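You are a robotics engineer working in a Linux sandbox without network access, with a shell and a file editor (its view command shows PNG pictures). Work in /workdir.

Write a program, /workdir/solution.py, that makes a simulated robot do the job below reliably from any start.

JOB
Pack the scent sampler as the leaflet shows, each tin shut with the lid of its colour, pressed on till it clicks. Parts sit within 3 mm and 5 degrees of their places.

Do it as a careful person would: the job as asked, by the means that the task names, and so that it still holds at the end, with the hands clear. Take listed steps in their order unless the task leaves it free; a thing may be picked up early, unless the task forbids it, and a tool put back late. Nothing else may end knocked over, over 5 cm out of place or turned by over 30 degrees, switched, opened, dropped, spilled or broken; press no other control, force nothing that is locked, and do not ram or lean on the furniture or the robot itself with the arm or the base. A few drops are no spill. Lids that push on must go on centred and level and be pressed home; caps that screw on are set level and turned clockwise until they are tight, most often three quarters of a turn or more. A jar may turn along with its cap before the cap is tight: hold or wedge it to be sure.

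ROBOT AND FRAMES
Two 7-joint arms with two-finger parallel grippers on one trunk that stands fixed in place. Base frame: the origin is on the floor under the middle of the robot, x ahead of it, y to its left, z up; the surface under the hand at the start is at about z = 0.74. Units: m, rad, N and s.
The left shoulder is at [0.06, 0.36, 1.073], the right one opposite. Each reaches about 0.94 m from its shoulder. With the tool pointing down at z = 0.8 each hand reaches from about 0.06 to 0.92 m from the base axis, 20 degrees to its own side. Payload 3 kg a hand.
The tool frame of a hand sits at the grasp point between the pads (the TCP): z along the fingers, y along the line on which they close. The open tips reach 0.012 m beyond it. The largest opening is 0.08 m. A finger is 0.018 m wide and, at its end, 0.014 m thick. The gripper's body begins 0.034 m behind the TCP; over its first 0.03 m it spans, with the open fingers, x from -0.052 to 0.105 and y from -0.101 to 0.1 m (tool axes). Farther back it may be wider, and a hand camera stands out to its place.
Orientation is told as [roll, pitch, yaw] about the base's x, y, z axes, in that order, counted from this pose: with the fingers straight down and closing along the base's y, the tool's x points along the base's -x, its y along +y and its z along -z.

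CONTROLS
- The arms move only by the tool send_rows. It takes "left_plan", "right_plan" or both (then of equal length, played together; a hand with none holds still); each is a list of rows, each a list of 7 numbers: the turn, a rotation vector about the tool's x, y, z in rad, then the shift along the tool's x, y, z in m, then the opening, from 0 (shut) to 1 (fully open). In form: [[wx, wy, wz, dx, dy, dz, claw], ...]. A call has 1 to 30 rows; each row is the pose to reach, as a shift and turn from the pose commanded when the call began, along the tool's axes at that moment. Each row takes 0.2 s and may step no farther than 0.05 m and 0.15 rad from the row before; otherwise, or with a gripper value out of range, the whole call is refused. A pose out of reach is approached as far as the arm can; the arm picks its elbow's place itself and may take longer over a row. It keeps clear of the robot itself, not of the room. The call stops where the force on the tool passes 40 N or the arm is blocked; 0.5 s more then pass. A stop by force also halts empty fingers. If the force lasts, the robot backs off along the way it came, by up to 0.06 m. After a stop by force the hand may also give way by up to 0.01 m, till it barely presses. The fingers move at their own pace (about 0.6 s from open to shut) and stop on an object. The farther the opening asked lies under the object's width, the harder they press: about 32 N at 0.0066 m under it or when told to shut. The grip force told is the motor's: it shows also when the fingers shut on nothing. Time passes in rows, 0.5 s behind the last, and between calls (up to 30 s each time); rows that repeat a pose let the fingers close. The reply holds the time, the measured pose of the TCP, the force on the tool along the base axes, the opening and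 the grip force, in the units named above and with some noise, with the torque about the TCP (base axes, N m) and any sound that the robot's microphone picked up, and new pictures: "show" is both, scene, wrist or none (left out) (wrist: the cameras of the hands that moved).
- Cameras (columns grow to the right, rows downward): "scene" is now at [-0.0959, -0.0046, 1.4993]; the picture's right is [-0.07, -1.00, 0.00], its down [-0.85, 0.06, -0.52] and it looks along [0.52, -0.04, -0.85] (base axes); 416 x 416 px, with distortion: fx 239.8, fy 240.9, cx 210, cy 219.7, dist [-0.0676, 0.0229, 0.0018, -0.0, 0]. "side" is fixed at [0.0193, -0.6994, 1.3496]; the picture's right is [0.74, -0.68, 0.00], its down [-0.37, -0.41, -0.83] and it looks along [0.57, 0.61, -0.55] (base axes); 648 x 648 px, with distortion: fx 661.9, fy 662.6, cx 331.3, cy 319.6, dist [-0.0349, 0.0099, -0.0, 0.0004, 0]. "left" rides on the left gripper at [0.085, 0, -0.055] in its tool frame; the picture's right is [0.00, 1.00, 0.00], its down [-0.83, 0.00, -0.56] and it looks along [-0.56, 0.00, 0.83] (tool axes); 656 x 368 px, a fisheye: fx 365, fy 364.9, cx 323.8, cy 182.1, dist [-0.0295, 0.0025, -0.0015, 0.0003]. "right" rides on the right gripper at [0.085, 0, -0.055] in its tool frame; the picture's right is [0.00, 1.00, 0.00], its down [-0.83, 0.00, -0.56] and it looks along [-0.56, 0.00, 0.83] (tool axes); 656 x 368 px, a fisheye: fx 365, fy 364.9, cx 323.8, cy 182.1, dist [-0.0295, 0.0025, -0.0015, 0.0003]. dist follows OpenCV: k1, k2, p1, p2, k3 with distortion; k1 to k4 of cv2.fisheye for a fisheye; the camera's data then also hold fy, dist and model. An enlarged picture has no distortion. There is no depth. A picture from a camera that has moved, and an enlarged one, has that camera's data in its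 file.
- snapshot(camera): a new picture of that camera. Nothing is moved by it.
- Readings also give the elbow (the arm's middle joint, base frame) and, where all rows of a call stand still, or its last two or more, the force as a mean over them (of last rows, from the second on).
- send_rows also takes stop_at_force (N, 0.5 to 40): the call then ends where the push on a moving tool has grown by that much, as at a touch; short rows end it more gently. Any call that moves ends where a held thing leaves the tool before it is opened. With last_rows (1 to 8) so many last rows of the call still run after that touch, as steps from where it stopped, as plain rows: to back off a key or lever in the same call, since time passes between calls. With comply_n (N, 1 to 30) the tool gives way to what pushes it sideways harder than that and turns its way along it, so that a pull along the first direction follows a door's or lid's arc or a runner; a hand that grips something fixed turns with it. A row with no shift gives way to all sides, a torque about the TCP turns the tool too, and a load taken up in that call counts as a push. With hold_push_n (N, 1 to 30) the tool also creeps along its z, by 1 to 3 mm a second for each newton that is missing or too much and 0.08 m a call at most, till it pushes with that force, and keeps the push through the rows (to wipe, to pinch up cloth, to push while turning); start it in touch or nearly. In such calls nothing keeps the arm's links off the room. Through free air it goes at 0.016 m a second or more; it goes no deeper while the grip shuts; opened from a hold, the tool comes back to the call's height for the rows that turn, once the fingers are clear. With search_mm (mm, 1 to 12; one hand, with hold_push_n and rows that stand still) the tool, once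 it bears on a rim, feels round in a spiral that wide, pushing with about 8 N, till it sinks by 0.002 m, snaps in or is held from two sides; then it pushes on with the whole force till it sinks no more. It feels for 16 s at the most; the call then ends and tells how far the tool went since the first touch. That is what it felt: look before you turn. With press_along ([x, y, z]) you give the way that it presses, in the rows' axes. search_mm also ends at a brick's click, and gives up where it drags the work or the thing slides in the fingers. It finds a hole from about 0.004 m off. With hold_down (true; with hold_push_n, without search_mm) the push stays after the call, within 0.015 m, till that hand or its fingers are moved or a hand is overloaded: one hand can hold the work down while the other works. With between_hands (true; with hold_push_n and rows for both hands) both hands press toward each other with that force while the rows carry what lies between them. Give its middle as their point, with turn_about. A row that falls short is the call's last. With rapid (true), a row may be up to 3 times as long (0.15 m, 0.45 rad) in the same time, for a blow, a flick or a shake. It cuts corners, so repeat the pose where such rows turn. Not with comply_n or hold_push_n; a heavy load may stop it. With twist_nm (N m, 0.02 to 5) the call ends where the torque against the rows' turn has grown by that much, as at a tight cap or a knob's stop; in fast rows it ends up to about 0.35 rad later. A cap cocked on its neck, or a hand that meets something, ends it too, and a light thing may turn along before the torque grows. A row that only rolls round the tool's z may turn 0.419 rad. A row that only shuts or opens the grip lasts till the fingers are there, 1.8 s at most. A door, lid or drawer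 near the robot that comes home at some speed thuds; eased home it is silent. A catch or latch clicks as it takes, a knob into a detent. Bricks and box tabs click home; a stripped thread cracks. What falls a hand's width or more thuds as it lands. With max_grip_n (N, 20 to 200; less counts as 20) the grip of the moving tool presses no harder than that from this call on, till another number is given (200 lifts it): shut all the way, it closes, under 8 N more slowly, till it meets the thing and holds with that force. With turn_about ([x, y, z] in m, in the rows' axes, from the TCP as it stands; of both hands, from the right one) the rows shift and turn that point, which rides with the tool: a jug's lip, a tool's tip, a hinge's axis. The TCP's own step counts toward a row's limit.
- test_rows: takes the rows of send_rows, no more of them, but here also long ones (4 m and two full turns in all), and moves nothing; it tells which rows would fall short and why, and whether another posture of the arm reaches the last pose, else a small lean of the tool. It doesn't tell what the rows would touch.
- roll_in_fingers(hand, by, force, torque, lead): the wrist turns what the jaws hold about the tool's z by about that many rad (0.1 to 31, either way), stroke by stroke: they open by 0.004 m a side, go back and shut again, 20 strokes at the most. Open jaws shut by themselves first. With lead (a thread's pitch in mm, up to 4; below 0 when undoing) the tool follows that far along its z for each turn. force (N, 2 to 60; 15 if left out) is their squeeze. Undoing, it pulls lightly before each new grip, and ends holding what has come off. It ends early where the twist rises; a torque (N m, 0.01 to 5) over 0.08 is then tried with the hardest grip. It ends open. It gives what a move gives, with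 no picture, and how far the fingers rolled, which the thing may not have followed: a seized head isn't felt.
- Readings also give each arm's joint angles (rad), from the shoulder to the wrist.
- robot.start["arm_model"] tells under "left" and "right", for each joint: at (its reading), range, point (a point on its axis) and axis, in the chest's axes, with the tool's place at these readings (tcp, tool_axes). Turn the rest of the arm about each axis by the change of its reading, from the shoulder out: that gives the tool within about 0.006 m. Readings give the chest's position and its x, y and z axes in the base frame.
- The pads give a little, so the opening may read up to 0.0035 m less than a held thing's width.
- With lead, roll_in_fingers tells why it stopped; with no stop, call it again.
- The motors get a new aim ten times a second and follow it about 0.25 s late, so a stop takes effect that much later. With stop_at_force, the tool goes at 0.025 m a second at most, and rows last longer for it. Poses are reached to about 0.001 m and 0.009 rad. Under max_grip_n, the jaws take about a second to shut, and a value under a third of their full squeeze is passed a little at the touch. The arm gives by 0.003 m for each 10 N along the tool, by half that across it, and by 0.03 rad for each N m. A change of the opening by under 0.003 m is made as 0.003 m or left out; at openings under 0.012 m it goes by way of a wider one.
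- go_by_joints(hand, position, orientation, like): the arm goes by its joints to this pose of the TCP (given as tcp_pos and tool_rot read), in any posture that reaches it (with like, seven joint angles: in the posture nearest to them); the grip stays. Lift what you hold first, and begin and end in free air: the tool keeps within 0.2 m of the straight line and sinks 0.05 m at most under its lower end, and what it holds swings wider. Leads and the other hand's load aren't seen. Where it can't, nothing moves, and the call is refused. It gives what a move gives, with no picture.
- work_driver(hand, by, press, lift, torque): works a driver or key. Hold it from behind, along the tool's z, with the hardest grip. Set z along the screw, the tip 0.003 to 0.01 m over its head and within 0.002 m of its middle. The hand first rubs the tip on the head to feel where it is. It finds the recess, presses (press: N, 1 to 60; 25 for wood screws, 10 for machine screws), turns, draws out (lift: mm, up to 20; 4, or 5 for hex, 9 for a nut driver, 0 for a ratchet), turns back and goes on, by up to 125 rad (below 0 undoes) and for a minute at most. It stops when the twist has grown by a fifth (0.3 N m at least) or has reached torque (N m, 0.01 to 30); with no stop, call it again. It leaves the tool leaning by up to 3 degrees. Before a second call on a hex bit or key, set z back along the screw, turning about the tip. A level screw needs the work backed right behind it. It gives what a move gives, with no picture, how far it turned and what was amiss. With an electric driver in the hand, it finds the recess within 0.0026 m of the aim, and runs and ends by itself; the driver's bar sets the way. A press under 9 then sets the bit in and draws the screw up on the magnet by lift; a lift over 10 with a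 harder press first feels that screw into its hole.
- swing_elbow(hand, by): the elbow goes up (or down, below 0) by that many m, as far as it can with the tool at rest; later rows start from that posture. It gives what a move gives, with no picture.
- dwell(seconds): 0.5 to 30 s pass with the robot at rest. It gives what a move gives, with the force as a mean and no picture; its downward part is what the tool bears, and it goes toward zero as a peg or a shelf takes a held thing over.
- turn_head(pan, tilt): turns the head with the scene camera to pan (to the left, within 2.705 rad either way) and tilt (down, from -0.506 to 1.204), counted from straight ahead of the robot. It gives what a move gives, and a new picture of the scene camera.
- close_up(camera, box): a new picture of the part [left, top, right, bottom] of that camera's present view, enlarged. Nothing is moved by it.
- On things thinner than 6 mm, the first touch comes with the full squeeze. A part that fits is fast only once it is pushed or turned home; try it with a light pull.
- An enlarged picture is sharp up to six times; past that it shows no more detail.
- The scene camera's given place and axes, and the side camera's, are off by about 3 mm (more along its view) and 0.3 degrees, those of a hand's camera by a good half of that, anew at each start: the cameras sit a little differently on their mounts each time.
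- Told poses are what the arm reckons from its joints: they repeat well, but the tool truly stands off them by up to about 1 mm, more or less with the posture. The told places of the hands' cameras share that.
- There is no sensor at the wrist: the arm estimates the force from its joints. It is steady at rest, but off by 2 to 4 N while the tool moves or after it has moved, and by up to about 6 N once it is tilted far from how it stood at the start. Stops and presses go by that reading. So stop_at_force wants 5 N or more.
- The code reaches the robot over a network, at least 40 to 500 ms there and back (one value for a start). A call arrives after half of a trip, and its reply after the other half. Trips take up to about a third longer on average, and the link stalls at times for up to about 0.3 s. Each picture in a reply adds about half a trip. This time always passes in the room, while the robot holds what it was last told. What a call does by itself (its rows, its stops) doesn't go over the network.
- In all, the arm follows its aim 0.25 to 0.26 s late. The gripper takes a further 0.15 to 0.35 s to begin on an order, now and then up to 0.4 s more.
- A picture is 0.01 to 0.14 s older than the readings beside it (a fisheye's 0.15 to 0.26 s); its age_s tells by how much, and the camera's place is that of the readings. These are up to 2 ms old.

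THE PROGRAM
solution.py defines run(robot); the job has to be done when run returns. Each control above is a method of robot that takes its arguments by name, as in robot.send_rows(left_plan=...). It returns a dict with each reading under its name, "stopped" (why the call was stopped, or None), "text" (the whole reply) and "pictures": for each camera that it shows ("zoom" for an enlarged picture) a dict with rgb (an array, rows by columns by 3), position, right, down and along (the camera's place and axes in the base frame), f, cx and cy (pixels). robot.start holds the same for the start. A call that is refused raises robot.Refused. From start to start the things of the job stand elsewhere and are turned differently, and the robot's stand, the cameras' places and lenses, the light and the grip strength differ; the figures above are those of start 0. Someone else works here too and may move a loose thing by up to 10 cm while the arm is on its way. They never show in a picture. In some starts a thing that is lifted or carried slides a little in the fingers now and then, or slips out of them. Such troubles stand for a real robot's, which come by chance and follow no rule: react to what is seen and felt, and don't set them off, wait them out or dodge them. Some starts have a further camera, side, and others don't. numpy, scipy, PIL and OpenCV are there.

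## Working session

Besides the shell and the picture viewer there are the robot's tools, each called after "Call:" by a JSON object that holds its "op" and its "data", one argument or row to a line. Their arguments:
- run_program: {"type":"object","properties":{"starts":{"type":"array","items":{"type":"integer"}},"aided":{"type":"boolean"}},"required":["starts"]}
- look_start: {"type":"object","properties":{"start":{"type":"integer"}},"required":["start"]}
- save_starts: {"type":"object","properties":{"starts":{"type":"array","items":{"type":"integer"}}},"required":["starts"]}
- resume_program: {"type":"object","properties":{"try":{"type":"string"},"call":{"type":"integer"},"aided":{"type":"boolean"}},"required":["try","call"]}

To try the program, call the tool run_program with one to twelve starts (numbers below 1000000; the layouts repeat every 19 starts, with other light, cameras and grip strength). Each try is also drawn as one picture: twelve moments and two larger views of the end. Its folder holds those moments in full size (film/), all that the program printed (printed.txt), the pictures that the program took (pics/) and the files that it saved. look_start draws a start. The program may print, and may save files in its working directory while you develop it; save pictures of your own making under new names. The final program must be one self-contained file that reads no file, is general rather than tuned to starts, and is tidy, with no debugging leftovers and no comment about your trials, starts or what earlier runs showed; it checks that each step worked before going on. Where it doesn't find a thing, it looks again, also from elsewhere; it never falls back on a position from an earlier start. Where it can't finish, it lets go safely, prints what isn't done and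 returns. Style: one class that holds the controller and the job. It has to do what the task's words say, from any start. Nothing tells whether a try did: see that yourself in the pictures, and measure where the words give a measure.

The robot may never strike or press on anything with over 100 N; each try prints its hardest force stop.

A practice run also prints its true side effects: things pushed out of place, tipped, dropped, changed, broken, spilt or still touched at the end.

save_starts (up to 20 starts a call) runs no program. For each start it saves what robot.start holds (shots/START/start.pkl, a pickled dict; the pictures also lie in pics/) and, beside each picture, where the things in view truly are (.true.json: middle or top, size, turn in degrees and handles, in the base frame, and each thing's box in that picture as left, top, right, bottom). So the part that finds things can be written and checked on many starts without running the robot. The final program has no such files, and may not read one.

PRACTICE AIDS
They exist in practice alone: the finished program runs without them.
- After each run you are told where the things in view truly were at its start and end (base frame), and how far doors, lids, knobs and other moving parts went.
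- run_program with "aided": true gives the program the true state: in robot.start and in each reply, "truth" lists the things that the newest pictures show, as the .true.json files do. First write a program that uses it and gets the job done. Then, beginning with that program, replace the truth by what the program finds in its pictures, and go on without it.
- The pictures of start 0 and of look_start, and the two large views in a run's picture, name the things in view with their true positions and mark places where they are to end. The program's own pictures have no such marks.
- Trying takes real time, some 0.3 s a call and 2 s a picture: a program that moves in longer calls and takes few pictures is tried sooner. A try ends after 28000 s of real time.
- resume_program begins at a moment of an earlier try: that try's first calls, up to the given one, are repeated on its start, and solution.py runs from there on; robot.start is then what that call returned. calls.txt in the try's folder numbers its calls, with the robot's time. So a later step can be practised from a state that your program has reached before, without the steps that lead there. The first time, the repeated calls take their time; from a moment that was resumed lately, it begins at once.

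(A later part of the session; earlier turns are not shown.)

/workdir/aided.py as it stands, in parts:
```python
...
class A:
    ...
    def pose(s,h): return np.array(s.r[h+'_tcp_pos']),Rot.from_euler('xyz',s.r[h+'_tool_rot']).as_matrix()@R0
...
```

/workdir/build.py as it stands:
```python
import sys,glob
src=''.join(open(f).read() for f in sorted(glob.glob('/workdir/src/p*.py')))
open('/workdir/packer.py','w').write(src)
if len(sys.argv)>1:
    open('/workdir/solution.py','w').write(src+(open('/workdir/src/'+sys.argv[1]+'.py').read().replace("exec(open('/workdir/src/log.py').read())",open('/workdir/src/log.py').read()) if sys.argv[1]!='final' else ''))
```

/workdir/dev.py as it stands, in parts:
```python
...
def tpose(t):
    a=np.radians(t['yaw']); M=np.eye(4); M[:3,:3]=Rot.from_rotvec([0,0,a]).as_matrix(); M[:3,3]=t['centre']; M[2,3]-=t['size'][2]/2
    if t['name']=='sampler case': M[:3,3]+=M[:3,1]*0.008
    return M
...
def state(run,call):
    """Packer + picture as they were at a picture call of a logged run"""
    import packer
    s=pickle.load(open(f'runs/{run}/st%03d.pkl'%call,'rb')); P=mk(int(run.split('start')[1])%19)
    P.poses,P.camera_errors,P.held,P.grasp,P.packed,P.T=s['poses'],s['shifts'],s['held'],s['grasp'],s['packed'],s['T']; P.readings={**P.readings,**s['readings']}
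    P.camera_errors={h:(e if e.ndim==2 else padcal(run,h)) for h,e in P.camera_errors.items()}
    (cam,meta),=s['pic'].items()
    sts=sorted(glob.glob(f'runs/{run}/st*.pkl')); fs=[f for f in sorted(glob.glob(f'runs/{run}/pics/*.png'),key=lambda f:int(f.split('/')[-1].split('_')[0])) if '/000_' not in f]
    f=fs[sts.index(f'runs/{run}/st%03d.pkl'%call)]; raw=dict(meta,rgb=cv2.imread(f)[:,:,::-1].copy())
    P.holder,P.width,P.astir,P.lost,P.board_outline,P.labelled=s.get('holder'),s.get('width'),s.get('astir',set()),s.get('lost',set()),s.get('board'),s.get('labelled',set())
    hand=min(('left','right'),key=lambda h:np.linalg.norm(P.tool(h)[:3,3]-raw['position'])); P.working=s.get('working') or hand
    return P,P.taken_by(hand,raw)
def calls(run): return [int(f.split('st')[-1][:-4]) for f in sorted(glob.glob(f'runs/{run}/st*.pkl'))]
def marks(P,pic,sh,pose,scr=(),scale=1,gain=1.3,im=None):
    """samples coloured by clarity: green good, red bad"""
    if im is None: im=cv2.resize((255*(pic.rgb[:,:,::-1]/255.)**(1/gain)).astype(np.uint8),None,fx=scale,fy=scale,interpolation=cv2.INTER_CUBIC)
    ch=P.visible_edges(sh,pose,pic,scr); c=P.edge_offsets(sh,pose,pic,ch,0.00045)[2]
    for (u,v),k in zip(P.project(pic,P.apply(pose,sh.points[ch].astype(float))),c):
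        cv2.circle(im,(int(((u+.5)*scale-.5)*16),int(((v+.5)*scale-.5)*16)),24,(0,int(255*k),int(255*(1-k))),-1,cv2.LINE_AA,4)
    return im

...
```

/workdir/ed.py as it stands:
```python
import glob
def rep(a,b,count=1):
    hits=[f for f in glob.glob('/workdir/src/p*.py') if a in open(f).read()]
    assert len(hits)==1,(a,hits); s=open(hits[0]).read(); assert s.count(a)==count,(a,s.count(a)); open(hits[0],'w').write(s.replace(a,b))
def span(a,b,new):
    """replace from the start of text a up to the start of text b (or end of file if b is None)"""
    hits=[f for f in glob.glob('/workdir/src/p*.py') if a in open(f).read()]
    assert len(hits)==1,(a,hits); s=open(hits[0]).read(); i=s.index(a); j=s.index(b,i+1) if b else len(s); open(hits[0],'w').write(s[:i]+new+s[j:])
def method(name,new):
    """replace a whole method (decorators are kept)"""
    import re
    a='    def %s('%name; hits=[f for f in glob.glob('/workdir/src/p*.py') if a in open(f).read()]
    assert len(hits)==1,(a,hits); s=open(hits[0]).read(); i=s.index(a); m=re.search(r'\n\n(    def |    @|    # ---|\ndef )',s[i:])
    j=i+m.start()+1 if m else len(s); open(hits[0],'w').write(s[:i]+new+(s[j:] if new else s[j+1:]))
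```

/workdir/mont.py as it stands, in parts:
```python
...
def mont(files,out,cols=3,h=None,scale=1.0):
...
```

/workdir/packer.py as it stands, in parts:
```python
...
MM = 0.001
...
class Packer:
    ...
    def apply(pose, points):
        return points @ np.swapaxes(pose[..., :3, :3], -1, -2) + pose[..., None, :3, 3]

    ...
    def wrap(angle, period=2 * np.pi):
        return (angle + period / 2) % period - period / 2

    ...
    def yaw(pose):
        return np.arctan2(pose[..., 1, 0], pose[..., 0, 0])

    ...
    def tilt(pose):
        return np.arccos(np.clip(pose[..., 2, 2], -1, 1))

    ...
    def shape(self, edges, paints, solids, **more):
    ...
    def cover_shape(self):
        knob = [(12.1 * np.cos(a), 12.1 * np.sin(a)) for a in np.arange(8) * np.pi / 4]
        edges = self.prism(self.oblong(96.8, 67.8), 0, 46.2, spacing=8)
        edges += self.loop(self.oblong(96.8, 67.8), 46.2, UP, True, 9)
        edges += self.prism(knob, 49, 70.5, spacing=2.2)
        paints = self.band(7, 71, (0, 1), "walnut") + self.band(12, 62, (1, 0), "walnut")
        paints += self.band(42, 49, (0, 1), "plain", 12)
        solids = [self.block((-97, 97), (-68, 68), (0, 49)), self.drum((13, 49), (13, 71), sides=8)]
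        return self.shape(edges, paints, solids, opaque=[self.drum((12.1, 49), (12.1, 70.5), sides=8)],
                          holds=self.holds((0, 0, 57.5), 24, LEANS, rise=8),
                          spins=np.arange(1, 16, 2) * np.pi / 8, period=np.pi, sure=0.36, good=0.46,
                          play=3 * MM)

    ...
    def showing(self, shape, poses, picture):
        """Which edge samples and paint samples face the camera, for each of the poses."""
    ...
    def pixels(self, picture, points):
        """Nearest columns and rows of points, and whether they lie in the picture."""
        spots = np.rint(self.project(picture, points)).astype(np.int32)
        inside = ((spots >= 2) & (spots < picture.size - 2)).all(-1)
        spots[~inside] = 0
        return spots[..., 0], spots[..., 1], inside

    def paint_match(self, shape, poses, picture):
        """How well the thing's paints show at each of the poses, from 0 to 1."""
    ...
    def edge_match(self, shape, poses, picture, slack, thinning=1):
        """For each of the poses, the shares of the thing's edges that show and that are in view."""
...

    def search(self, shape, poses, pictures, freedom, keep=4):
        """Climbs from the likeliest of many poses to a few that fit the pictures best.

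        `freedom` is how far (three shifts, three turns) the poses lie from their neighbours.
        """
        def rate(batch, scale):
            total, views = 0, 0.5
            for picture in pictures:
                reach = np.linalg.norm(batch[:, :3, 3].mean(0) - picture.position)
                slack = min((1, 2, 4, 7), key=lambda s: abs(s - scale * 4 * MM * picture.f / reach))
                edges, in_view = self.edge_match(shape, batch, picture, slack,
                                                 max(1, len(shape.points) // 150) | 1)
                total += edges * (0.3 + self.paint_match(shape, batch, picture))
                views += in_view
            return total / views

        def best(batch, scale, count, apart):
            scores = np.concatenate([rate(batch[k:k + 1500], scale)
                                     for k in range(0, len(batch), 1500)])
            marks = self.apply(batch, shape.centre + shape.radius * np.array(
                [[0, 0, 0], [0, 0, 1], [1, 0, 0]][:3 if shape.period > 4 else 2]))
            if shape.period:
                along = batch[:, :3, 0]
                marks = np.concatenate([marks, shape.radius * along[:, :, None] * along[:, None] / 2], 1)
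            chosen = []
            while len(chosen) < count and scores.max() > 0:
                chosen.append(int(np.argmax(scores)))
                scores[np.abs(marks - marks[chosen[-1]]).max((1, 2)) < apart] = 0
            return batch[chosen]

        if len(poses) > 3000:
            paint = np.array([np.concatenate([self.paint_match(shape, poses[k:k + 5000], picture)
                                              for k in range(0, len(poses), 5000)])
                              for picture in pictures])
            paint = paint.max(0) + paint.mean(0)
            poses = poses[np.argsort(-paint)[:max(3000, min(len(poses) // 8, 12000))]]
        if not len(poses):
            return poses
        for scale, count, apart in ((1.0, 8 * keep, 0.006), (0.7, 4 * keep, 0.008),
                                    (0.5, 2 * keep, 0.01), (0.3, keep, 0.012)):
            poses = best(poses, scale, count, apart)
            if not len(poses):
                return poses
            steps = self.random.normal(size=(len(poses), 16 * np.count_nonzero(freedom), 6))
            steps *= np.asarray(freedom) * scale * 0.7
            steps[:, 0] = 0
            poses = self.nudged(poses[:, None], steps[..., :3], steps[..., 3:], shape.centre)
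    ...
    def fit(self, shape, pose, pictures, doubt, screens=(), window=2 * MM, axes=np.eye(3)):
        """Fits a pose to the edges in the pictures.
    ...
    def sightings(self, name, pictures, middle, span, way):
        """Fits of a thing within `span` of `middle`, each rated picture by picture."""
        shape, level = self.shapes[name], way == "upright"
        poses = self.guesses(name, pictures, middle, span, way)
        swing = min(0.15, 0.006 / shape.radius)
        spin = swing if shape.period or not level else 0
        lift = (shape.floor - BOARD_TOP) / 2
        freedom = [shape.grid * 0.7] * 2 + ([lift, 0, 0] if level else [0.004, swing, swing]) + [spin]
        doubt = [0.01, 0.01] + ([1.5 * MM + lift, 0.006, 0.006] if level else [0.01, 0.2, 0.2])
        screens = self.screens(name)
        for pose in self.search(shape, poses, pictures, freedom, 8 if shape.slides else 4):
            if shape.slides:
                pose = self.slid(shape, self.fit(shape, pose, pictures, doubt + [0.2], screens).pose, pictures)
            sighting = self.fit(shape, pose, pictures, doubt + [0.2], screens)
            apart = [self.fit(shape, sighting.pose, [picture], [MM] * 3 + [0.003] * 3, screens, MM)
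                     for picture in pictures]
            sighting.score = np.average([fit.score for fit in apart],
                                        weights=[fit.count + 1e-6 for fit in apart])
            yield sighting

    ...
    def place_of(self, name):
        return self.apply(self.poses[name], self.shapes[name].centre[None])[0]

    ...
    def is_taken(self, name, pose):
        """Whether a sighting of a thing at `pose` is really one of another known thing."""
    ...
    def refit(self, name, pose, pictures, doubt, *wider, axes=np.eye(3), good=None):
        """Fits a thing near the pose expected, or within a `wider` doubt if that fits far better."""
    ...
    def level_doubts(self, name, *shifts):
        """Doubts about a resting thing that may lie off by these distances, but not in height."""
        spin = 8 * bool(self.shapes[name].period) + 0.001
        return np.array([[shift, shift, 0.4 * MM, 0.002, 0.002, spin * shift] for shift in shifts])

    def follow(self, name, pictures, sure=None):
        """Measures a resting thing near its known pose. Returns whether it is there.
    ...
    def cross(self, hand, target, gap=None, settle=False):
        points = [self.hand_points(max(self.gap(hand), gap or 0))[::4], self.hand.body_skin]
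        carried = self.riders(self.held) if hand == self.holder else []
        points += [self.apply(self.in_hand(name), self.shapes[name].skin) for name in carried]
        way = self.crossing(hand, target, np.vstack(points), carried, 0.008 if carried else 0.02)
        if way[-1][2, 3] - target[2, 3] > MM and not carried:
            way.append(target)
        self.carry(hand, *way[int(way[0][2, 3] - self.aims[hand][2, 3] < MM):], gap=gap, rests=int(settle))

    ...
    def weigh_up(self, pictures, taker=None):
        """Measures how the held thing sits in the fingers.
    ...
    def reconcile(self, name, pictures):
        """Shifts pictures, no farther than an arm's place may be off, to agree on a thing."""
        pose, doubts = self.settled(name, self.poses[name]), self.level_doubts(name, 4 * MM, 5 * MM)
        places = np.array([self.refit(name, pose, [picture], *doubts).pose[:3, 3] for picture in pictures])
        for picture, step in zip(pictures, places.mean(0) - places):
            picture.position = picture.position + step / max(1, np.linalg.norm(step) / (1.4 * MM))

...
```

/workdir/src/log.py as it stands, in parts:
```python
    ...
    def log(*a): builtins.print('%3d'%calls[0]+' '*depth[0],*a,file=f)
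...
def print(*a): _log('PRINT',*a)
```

View /workdir/runs/022_start38/film.png

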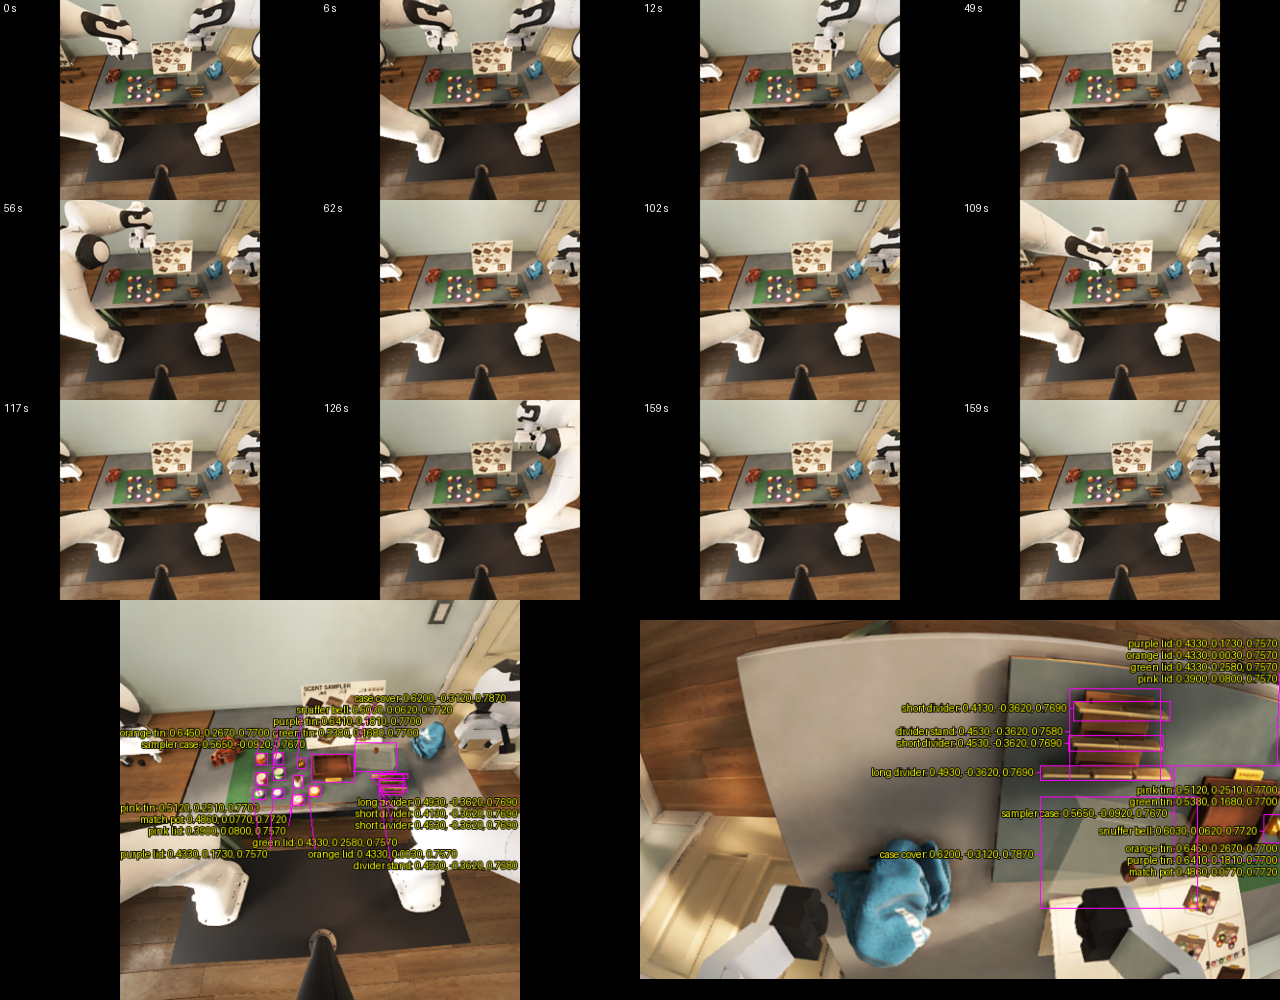

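```bash
cd /workdir && ls runs/022_start38/pics | grep png | tr '\n' ' '; cat t6.py; cat mont.py; cat t19.py; cat t23.py
```

```text
000_left.png 000_right.png 000_scene.png 000_side.png 001_left.png 002_right.png 004_left.png 007_left.png 011_right.png 013_right.png 017_left.png 020_left.png 025_right.png 028_right.png 035_left.png 037_left.png 042_right.png 045_right.png from dev import *
import sys,time,packer
NM={'case':'sampler case','cover':'case cover','first short divider':'short divider','second short divider':'short divider','leaflet':'sampler leaflet'}
for run in sys.argv[1:]:
    k=0 if run<'016' else 2
    cs=calls(run)[k:k+4]; pics=[state(run,c)[1] for c in cs]; P,_=state(run,cs[-1]); P.poses={}; P.lost=set(['leaflet','case',*packer.PLAN]); out=[]
    t=time.time()
    for n in ['leaflet','case',*packer.PLAN]:
        r=P.seek(n,pics,*(((0.85,-0.1),(0.25,0.35)) if n=='leaflet' else packer.WORKING_AREA),['upright']+['leaning']*(n in packer.PLAN)); e=''
        if r.score>P.shapes[n].sure:
            P.update(n,r.pose); P.lost.discard(n)
            if NM.get(n,n) in P.T: e=min(np.linalg.norm((P.place_of(n)-u['centre'])[:2]) for u in P.T[NM.get(n,n)]); e='/%.1f'%(e*1000)+('t%.0f'%np.degrees(P.tilt(r.pose)) if P.tilt(r.pose)>0.01 else '')
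        out.append('%s %.0f%s'%(n[:2]+n.split()[-1][0],r.score*100,e))
    print(run,' '.join(out),'%.0fs'%(time.time()-t),flush=True)
import sys,cv2,numpy as np
def mont(files,out,cols=3,h=None,scale=1.0):
    ims=[cv2.imread(f) if isinstance(f,str) else f for f in files]
    ims=[cv2.resize(i,None,fx=scale,fy=scale,interpolation=cv2.INTER_CUBIC if scale>1 else cv2.INTER_AREA) for i in ims]
    H=max(i.shape[0] for i in ims);W=max(i.shape[1] for i in ims)
    rows=(len(ims)+cols-1)//cols
    M=np.zeros((rows*H,cols*W,3),np.uint8)
    for k,i in enumerate(ims):
        r,c=divmod(k,cols);M[r*H:r*H+i.shape[0],c*W:c*W+i.shape[1]]=i
        if isinstance(files[k],str): cv2.putText(M,files[k].split('/')[-1][:-4],(c*W+3,r*H+14),0,0.5,(0,255,255),1)
    cv2.imwrite(out,M)
if __name__=='__main__':
    mont(sys.argv[4:],sys.argv[1],int(sys.argv[2]),scale=float(sys.argv[3]))
from dev import *
import sys
run=sys.argv[1]; ims=[]
for a in sys.argv[3:]:
    c,n=a.split(':'); P,pic=state(run,int(c))
    n=[k for k in P.shapes if k[:2]+k.split()[-1][0]==n][0]
    sh=P.shapes[n]; f=P.fit(sh,P.poses[n],[pic],[.003,.003,.0003,.002,.002,.01],P.screens(n))
    print(c,n,f.edges,f.paint,np.round((f.pose-P.poses[n])[:3,3]*1000,1))
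    pts=P.apply(f.pose,sh.spots.astype(float)); cc,rr,ins=P.pixels(pic,pts); sw=P.showing(sh,f.pose[None],pic)[1][0]&ins&~P.hidden(pic.position,pts,[(f.pose,sh.opaque),*pic.screens,*P.screens(n)])
    hsv=cv2.cvtColor(cv2.GaussianBlur(pic.rgb,(0,0),1)/255,cv2.COLOR_RGB2HSV); print(np.round(hsv[rr[sw],cc[sw]],2).tolist())
    ims.append(marks(P,pic,sh,f.pose,P.screens(n),gain=1.0))
mont(ims,'v/a.png',len(ims),scale=float(sys.argv[2]))
from dev import *
import sys
ims=[]
for a in sys.argv[2:]:
    run,c,n=a.split(':'); P,pic=state(run,int(c))
    n=[k for k in P.shapes if k[:2]+k.split()[-1][0]==n][0]
    sh=P.shapes[n]; f=P.fit(sh,P.poses[n],[pic],[.003,.003,.001,.01,.01,.01],P.screens(n))
    u,v=P.project(pic,P.apply(f.pose,sh.centre[None]))[0]; u,v=np.clip([u,v],110,pic.size-110).astype(int)
    ims.append(cv2.resize(pic.rgb[v-110:v+110,u-110:u+110,::-1].astype(np.uint8),None,fx=1.5,fy=1.5))
    ims.append(marks(P,pic,sh,f.pose,P.screens(n),gain=1.0,scale=1.5)[int(1.5*(v-110)):int(1.5*(v-110))+330,int(1.5*(u-110)):int(1.5*(u-110))+330])
mont(ims,'v/a.png',4,scale=float(sys.argv[1]))
```

```bash
cd /workdir && cat > t28.py <<'E'
from dev import *
import sys
run=sys.argv[1]; cs=calls(run)[2:6]; pics=[state(run,c)[1] for c in cs]; P,_=state(run,cs[-1]); ims=[]
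for pic in pics[2:]:
    im=None
    for n,ts in (('long divider',P.T['long divider']),('first short divider',P.T['short divider'])):
        for t in ts:
            sh=P.shapes[n]; f=P.fit(sh,tpose(t),[pic],[.003,.003,.001,.002,.002,.01])
            pts=P.apply(f.pose,sh.spots.astype(float)); cc,rr,ins=P.pixels(pic,pts); sw=P.showing(sh,f.pose[None],pic)[1][0]&ins
            hsv=cv2.cvtColor(cv2.GaussianBlur(pic.rgb,(0,0),1)/255,cv2.COLOR_RGB2HSV); print(n,round(f.edges,2),round(f.paint,2),np.round(hsv[rr[sw],cc[sw]][::3].astype(float),2).tolist())
    ims.append(pic.rgb[:,:,::-1].astype(np.uint8)); ims.append((np.dstack([pic.paints[-1]]*3)*255).astype(np.uint8))
mont(ims,'v/a.png',2)
E
python t28.py 022_start38
```

```text
long divider 0.92 0.97 [[42.73, 0.41, 0.91], [35.67, 0.54, 0.78]]
first short divider 0.72 0.97 [[32.91, 0.52, 0.63], [35.41, 0.55, 0.8]]
first short divider 0.78 0.97 [[35.74, 0.47, 0.72], [35.89, 0.49, 0.84]]
long divider 0.0 0.0 []
first short divider 0.0 0.0 []
first short divider 0.0 0.0 []
```

View /workdir/v/a.png

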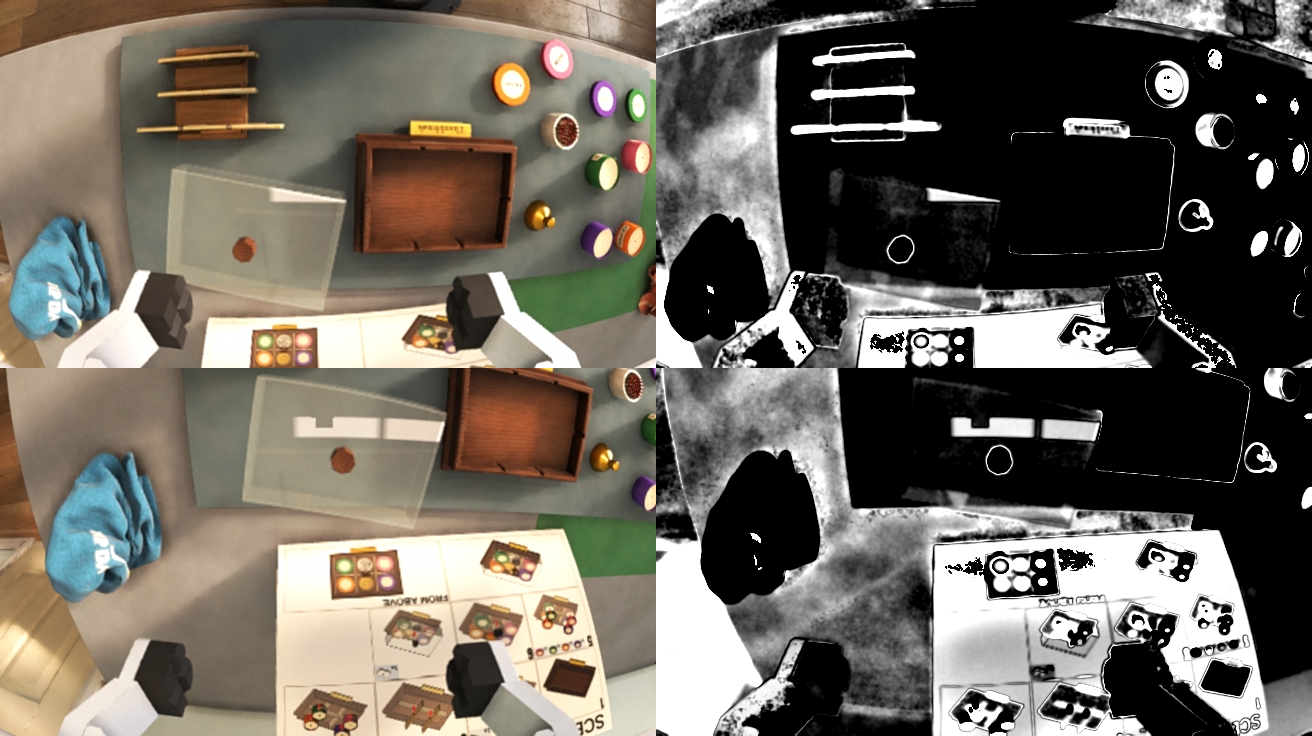

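```bash
cd /workdir && awk '$1>=437' runs/022_start39/log.txt | cut -c1-190; echo; awk '$1>=11 && $1<=50' runs/022_start44/log.txt | grep -v '^ 11  seek' | cut -c1-190; grep SHORT runs/022_start43/log.txt
```

```text
437  refit case e0.82 p0.80 n59 [571.1 -77.1 767.2] y-180.0 t0.0 |err [ 0.1 -1.1  0.2] y0 t0
437  refit case e0.83 p0.80 n60 [571.1 -77.1 767.3] y-180.0 t0.0 |err [ 0.1 -1.1  0.3] y0 t0
437  refit case e0.73 p0.80 n52 [572.  -75.8 768.1] y-179.9 t0.0 |err [1.  0.2 1.1] y0 t0
437  refit snuffer bell e0.77 p0.50 n39 [ 571.1 -114.6  780. ] y-0.2 t0.0 |err [ 0.1 -0.6  0. ] y-175 t0
437  refit snuffer bell e0.75 p0.71 n38 [ 569.9 -113.8  779.8] y-0.2 t0.0 |err [-1.1  0.2 -0.2] y-175 t0
437  refit snuffer bell e0.81 p0.61 n77 [ 570.5 -114.2  779.9] y-0.2 t0.0 |err [-0.5 -0.2 -0.1] y-175 t0
437  is_in_place True [0.6 0.  0. ]
437 install cover
445  refit cover e0.47 p0.99 n220 [ 734.2 -387.4  787.5] y100.5 t0.1 |err [ 1.2 -0.4  2.5] y-1 t5
445  refit cover e0.49 p0.85 n215 [ 731.6 -388.7  787.4] y101.1 t0.0 |err [-1.4 -1.7  2.4] y-1 t5
445  refit cover e0.47 p0.92 n435 [ 732.8 -388.1  787.6] y101.0 t0.0 |err [-0.2 -1.1  2.6] y-1 t5
445  route right final=True cost 0.2 pick [ 732.8 -388.1  817. ] lean 0 yaw -12 drop [571.1 -85.1 825. ] lean 0 yaw 68 room 38.0 13.0
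448  refit cover e0.44 p0.99 n131 [ 733.8 -388.   787.4] y101.0 t0.0 |err [ 0.8 -1.   2.4] y-1 t5
450  close_on gap 23.6
455  refit cover e0.49 p0.41 n105 [570.8 -84.7 863.6] y179.9 t0.0 |err [ 0.8  1.3 10.6] y-4 t3
455  refit case e0.67 p0.32 n239 [571.  -77.6 766.7] y-179.9 t0.0 |err [ 0.  -1.6 -0.3] y0 t0
456  set_down short by 32.7 off [-0.2 -0.7] turn [ 0.1 -0.2 -0.2]
460  refit cover e0.52 p0.41 n101 [571.  -87.1 866. ] y-179.9 t0.2 |err [-0.  -1.1 11. ] y-4 t0
460  refit case e0.68 p0.34 n232 [570.5 -77.7 766.3] y-179.8 t0.0 |err [-0.5 -1.7 -0.7] y0 t0
461  set_down short by 32.6 off [ 0.4 -0.7] turn [ 0.1 -0.3 -0.1]
465  refit cover e0.54 p0.41 n101 [571.3 -87.1 865.6] y-179.9 t0.2 |err [-0.7 -1.1 10.6] y-4 t0
465  refit case e0.67 p0.35 n239 [570.7 -77.9 766.2] y-179.6 t0.2 |err [-0.3 -1.9 -0.8] y0 t0
466  set_down short by 32.6 off [ 0.8 -0.8] turn [ 0.  -0.2 -0.3]
470  refit cover e0.53 p0.41 n101 [571.3 -87.1 865.6] y-179.9 t0.3 |err [-0.7 -1.1 10.6] y-4 t0
470  refit case e0.68 p0.34 n237 [570.6 -77.7 766.2] y-179.8 t0.1 |err [-0.4 -1.7 -0.8] y0 t0
471  set_down short by 32.7 off [ 1.  -0.1] turn [ 0.1 -0.4 -0.1]
472  PRINT Trying again: the cover does not go into its place
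472  let_go 
474   refit cover e0.61 p0.41 n102 [541.7 109.7 851.8] y-180.0 t0.5 |err [-0.3 -1.3 10.8] y-4 t0
475   call stopped in row 10 (right hand): the held thing left the tool [541.1 109.  850.1] F[0.1 1.2 1. ] []
475   !! let_go Trouble('the cover slipped out')
475  let_go 
478  look_round cover
484   seek cover s0.77 [542.4 108.4 787.5] y4.1 t0.0 |err [-0.6 -1.6  0.5] y0 t0
491  refit cover e0.84 p0.99 n220 [542.3 108.5 787.6] y4.2 t0.1 |err [-0.7 -1.5  0.6] y0 t0
491  refit cover e0.82 p0.99 n220 [543.3 107.7 787.6] y4.1 t0.0 |err [ 0.3 -2.3  0.6] y0 t0
491  refit cover e0.83 p0.99 n440 [542.8 108.1 787.6] y4.2 t0.0 |err [-0.2 -1.9  0.6] y0 t0
491  route right final=True cost 0.0 pick [542.8 108.1 817. ] lean 0 yaw 27 drop [570.6 -85.7 825. ] lean 0 yaw 23 room 38.0 13.0
494  refit cover e0.84 p0.99 n128 [542.5 109.4 787.4] y4.2 t0.1 |err [-0.5 -0.6  0.4] y0 t0
496  close_on gap 23.9
500  refit cover e0.73 p0.98 n82 [572.7 -84.8 864.9] y0.7 t0.7 |err [-0.3  0.2 -0.1] y-0 t1
500  refit case e0.67 p0.89 n269 [570.7 -77.3 766.8] y-179.8 t0.0 |err [-0.3 -1.3 -0.2] y0 t0
502  set_down short by 0.6 off [-0.   0.6] turn [ 0.2  0.1 -0. ]
510  refit case e0.72 p0.58 n181 [570.6 -78.  766.9] y-179.8 t0.1 |err [-0.4 -2.  -0.1] y0 t0
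510  refit case e0.72 p0.58 n182 [570.6 -78.  766.9] y-179.8 t0.1 |err [-0.4 -2.  -0.1] y0 t0
510  refit case e0.71 p0.17 n143 [570.9 -78.7 766.9] y-179.9 t0.1 |err [-0.1 -2.7 -0.1] y0 t0
510  refit cover e0.79 p0.83 n434 [570.2 -85.8 795.6] y0.0 t0.0 |err [-0.8 -0.8  0.6] y0 t0
510  is_in_place True [0.5 0.  3.5]
510 let_go 
512 work t 1026 cpu 132

 11 install long divider
 17  refit long divider e0.80 p0.99 n156 [ 644.1 -463.   769.2] y90.0 t0.0 |err [ 1.1 -1.   0.2] y0 t0
 17  refit long divider e0.92 p0.96 n90 [ 642.4 -463.9  768.9] y89.9 t0.0 |err [-0.6 -1.9 -0.1] y-0 t0
 17  refit long divider e0.85 p0.98 n247 [ 643.3 -463.4  769.1] y90.0 t0.0 |err [ 0.3 -1.4  0.1] y-0 t0
 17  notch_votes 1.6
 17  notch_votes 2.2
 17  route right final=True cost 1.2 pick [ 643.3 -478.4  780. ] lean 0 yaw 90 drop [ 754.6 -193.7  782. ] lean 0 yaw 91 room 1.4 10.0
 19  refit long divider e0.92 p0.96 n93 [ 642.1 -463.6  769.1] y90.0 t0.0 |err [-0.9 -1.6  0.1] y-0 t0
 21  close_on gap 3.4
 26  refit case e0.64 p0.91 n348 [ 745.6 -178.7  767.5] y-89.6 t0.2 |err [-0.4 -1.7  0.5] y-1 t0
 29  refit case e0.72 p0.98 n213 [ 745.1 -174.8  767.5] y-89.6 t0.2 |err [-0.9  2.2  0.5] y-1 t0
 29  refit long divider e0.81 p0.91 n215 [ 751.9 -179.6  840.6] y90.6 t0.2 |err [-1.1 -1.6 -0.4] y-0 t0
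 29  notch_votes 0.4
 31  set_down short by 21.3 off [0.8 0.3] turn [ 0.3  0.3 -0.4]
 35  refit case e0.65 p0.91 n350 [ 745.8 -178.5  766.9] y-89.5 t0.0 |err [-0.2 -1.5 -0.1] y-1 t0
 36  refit case e0.74 p0.98 n213 [ 745.  -175.   767.2] y-89.4 t0.1 |err [-1.   2.   0.2] y-0 t0
 36  refit long divider e0.86 p0.91 n215 [ 753.6 -179.2  841.2] y90.2 t0.4 |err [-0.4 -2.2  0.2] y0 t0
 36  notch_votes -0.0
 38  set_down short by -0.2 off [-0. -0.] turn [ 0.1 -0.1  0.2]
 39  refit case e0.78 p0.98 n142 [ 745.1 -174.9  767.4] y-89.4 t0.1 |err [-0.9  2.1  0.4] y-0 t0
 39  refit long divider e0.84 p0.76 n73 [ 754.4 -177.8  770.8] y90.4 t0.5 |err [-0.6 -1.8 -0.2] y-1 t0
 49  refit case e0.59 p0.98 n221 [ 746.7 -178.   767.5] y-89.5 t0.2 |err [ 0.7 -1.   0.5] y-0 t0
 49  refit case e0.68 p0.98 n220 [ 746.3 -177.7  768.7] y-89.5 t0.3 |err [ 0.3 -0.7  1.7] y-0 t0
 49  refit case e0.70 p0.98 n273 [ 747.3 -179.1  767.2] y-89.5 t0.0 |err [ 1.3 -2.1  0.2] y-0 t0
 49  refit long divider e0.85 p0.95 n208 [ 755.2 -178.   770.5] y90.5 t0.0 |err [ 0.2 -1.  -0.5] y-0 t0
 49  notch_votes 4.0
 49  notch_votes 1.9
 49  is_in_place True [0.5 0.  0.3]
 49 install first short divider
 62  SHORT left [ 457.    67.4 1004.8] to [ 459.4   50.6 1002.6] [ 0.5 -0.2  0.2  2.5  0.1  0.5 -0.2] left hand would fall short: row 1 (row 1: the arm would meet the other arm; short by 0.017 m and 0.035 rad; no clear posture reaches the last pose from here; it does with the tool turned by [-0.367, 0.367, -0.14] rad about the base axes)
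```

```bash
cd /workdir && grep -l "refit cover" runs/*/log.txt | tr '\n' ' '; echo; for r in runs/0{13,14,15,16,17,18,19,22}*/; do echo $r $(grep "refit cover" $r/log.txt | awk '{print $1":"$4}' | tr '\n' ' '); done; cat t17.py; python t17.py 1 022_start39:445 022_start39:455
```

```text
runs/014_start26/log.txt runs/016_start22/log.txt runs/017_start21/log.txt runs/017_start23/log.txt runs/022_start39/log.txt runs/022_start43/log.txt runs/022_start44/log.txt 
runs/013_start26/
runs/014_start26/ 367:e0.62 371:e0.69 378:e0.61 385:e0.35 391:e0.65
runs/015_start20/
runs/015_start21/
runs/015_start22/
runs/015_start25/
runs/016_start20/
runs/016_start21/
runs/016_start22/ 488:e0.64 490:e0.84 497:e0.72 507:e0.66 507:e0.67 510:e0.82 516:e0.71 526:e0.70 526:e0.69 529:e0.81 535:e0.73 545:e0.66 545:e0.66 548:e0.81 554:e0.73 564:e0.63 564:e0.62
runs/016_start25/
runs/017_start21/ 478:e0.67 481:e0.83 487:e0.66 497:e0.69
runs/017_start23/ 445:e0.59 448:e0.82 455:e0.59 465:e0.65
runs/017_start24/
runs/017_start25/
runs/018_start27/
runs/018_start28/
runs/018_start29/
runs/019_start27/
runs/019_start28/
runs/019_start29/
runs/022_start38/
runs/022_start39/ 445:e0.47 445:e0.49 445:e0.47 448:e0.44 455:e0.49 460:e0.52 465:e0.54 470:e0.53 474:e0.61 491:e0.84 491:e0.82 491:e0.83 494:e0.84 500:e0.73 510:e0.79
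runs/022_start43/ 480:e0.81 480:e0.79 480:e0.80 483:e0.80 489:e0.69 492:e0.70 502:e0.74
runs/022_start44/ 494:e0.68 494:e0.75 494:e0.72 497:e0.59 503:e0.62 513:e0.64
from dev import *
import sys
ims=[]
for a in sys.argv[2:]:
    run,c=a.split(':'); P,pic=state(run,int(c))
    ims.append(draw(P,pic,[(P.shapes[n],P.poses[n],P.screens(n)) for n in P.poses if n not in('stand',)]))
mont(ims,'v/a.png',len(ims),scale=float(sys.argv[1]))
```

View /workdir/v/a.png

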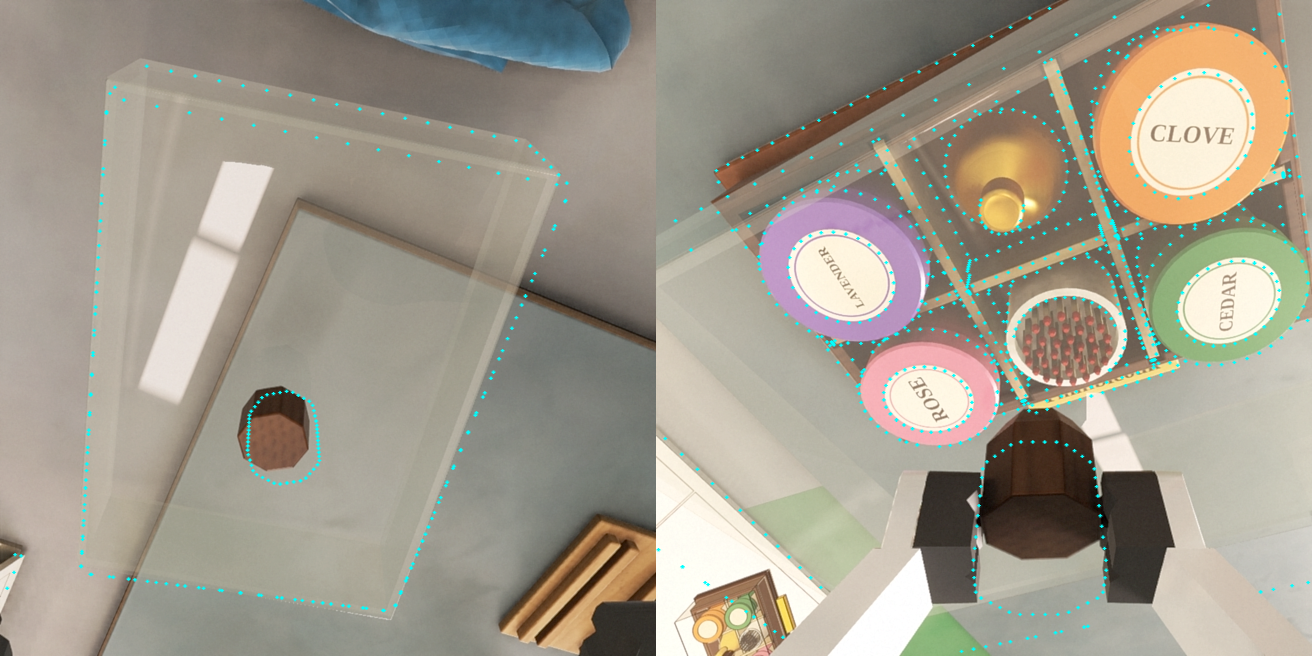

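```bash
cd /workdir && cat > e12.py <<'E'
from ed import *
rep('sure=0.36, good=0.46,','sure=0.4, good=0.9,')
span('        def rate(batch, scale):','        def best(batch','''        def rate(batch, scale, samples=150):
            total, views = 0, 0.5
            for picture in pictures:
                reach = np.linalg.norm(batch[:, :3, 3].mean(0) - picture.position)
                slack = min((1, 2, 4, 7), key=lambda s: abs(s - scale * 4 * MM * picture.f / reach))
                edges, in_view = self.edge_match(shape, batch, picture, slack,
                                                 max(1, len(shape.points) // samples) | 1)
                total += edges * (0.3 + self.paint_match(shape, batch, picture))
                views += in_view
            return total / views

''')
span('        if len(poses) > 3000:','        if not len(poses):\n            return poses\n        for scale','''        if len(poses) > 3000:
            rough = np.concatenate([rate(poses[k:k + 3000], 1.0, 36) for k in range(0, len(poses), 3000)])
            poses = poses[np.argsort(-rough)[:3000]]
''')
rep("0.008 if carried else 0.02)","0.013 if carried else 0.02)")
E
python e12.py; python build.py; cat > t29.py <<'E'
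from dev import *
import sys,re,packer
def err(P,n):
    t=P.T['case cover'][0]; p=P.poses[n]
    return '%s y%.0f t%.0f/%d'%(np.round((P.place_of(n)-t['centre'])*1000,1),P.wrap(np.degrees(P.yaw(p))-t['yaw'],180),np.degrees(P.tilt(p)),t['tilt'])
for run in '016_start22 017_start21 017_start23 022_start39 022_start43 022_start44'.split():
    cs=calls(run)
    for c in sorted({int(l.split()[0]) for l in open(f'runs/{run}/log.txt') if 'refit cover' in l}):
        P,pic=state(run,c); n='cover'; old=P.refit; sc=[]
        def rf(*a,**k):
            r=old(*a,**k); sc.append('%.2f'%r.score); return r
        P.refit=rf
        try:
            if P.held: kind='held'; P.weigh_up([pic])
            elif c-cs[cs.index(c)-1]<=4 and np.linalg.norm(pic.position-P.place_of(n))>0.2:
                kind='loc'; pics=[state(run,cs[cs.index(c)-1])[1],pic]; P.reconcile(n,pics); P.follow(n,pics)
            else: kind='grip'; P.poses[n]=P.refit(n,P.poses[n],[pic],*P.level_doubts(n,.001,.004)).pose
        except packer.Trouble as e: print(e)
        print(run,c,kind,sc,err(P,n),flush=True)
E
python t29.py & python t6.py 022_start38 022_start39 017_start24; wait
```

```text
016_start22 488 grip ['0.82'] [ 1.  -1.2  0.9] y0 t0/0
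016_start22 490 grip ['0.85'] [-0.2 -0.5  1.1] y1 t0/0
022_start38 lel 77 cac 71/2.1 lod 92/3.0 fid 78/4.8 sed 86/1.9t24 put 71/1.9 ort 76/2.4 grt 71/1.0 pit 81/1.3 pul 80/1.7 orl 83/2.9 grl 84/1.1 pil 81/2.6 map 77/2.0 snb 74/2.7 coc 77/1.5 69s
022_start39 lel 79 cac 76/2.1 lod 82/1.6 fid 93/3.3 sed 92/2.8 put 67/2.3 ort 81/2.5 grt 68/1.7 pit 78/1.6 pul 81/1.1 orl 86/1.9 grl 84/0.5 pil 86/1.5 map 90/1.9 snb 76/2.3 coc 46/2.1 65s
017_start24 lel 75 cac 73/1.8 lod 92/1.5 fid 88/1.8 sed 88/1.5t16 put 76/1.1 ort 83/1.5 grt 71/1.6 pit 75/2.1t22 pul 78/1.5 orl 76/1.2 grl 85/1.2 pil 85/1.4 map 88/1.6 snb 74/1.4 coc 81/1.4 68sTraceback (most recent call last):
  File "/workdir/t29.py", line 14, in <module>
    if P.held: kind='held'; P.weigh_up([pic])
                            ~~~~~~~~~~^^^^^^^
  File "/workdir/packer.py", line 1655, in weigh_up
    name, tool = self.held, self.tool(self.holder)
                            ~~~~~~~~~^^^^^^^^^^^^^
  File "/workdir/packer.py", line 762, in tool
    turn = Rotation.from_euler("xyz", self.readings[hand + "_tool_rot"]).as_rotvec()
                                                    ~~~~~^~~~~~~~~~~~~
TypeError: unsupported operand type(s) for +: 'NoneType' and 'str'
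```

```bash
cd /workdir && cat > e13.py <<'E'
from ed import *
rep('def search(self, shape, poses, pictures, freedom, keep=4):','def search(self, shape, poses, pictures, freedom, keep=4, taken=lambda pose: False):')
rep('''        `freedom` is how far (three shifts, three turns) the poses lie from their neighbours.
''','''        `freedom` is how far (three shifts, three turns) the poses lie from their neighbours.
        Poses that are `taken` by something else are passed over.
''')
rep('''                chosen.append(int(np.argmax(scores)))
                scores[np.abs(marks - marks[chosen[-1]]).max((1, 2)) < apart] = 0
''','''                top = int(np.argmax(scores))
                scores[np.abs(marks - marks[top]).max((1, 2)) < apart] = 0
                if not taken(batch[top]):
                    chosen.append(top)
''')
rep('''self.search(shape, poses, pictures, freedom, 8 if shape.slides else 4):''','''self.search(shape, poses, pictures, freedom, 8 if shape.slides else 4,
                                lambda pose: self.is_taken(name, pose)):''')
E
python e13.py; python build.py; sed -i "s/s.get('holder'),s.get('width')/s.get('holder') or (s['held'] and s.get('working')),s.get('width')/" dev.py
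python t29.py & python t6.py 022_start38 017_start24; wait
```

```text
016_start22 488 grip ['0.82'] [ 1.  -1.2  0.9] y0 t0/0
016_start22 490 grip ['0.85'] [-0.2 -0.5  1.1] y1 t0/0
022_start38 lel 77 cac 71/2.1 lod 92/3.0 fid 78/4.9 sed 87/1.1t20 put 71/1.9 ort 75/2.5 grt 71/1.0 pit 81/1.3 pul 80/1.7 orl 83/2.9 grl 84/0.9 pil 81/2.6 map 77/2.0 snb 73/2.7 coc 77/1.5 64s
017_start24 lel 75 cac 73/1.8 lod 92/1.5 fid 88/7.1 sed 72/9.8 put 74/1.1 ort 83/1.5 grt 71/1.6 pit 74/2.3t23 pul 78/1.5 orl 77/1.2 grl 86/1.2 pil 85/1.4 map 88/1.6 snb 72/1.4 coc 81/1.4 57sTraceback (most recent call last):
  File "/workdir/t29.py", line 14, in <module>
    if P.held: kind='held'; P.weigh_up([pic])
                            ~~~~~~~~~~^^^^^^^
  File "/workdir/packer.py", line 1659, in weigh_up
    name, tool = self.held, self.tool(self.holder)
                            ~~~~~~~~~^^^^^^^^^^^^^
  File "/workdir/packer.py", line 765, in tool
    turn = Rotation.from_euler("xyz", self.readings[hand + "_tool_rot"]).as_rotvec()
                                                    ~~~~~^~~~~~~~~~~~~
TypeError: unsupported operand type(s) for +: 'NoneType' and 'str'
```

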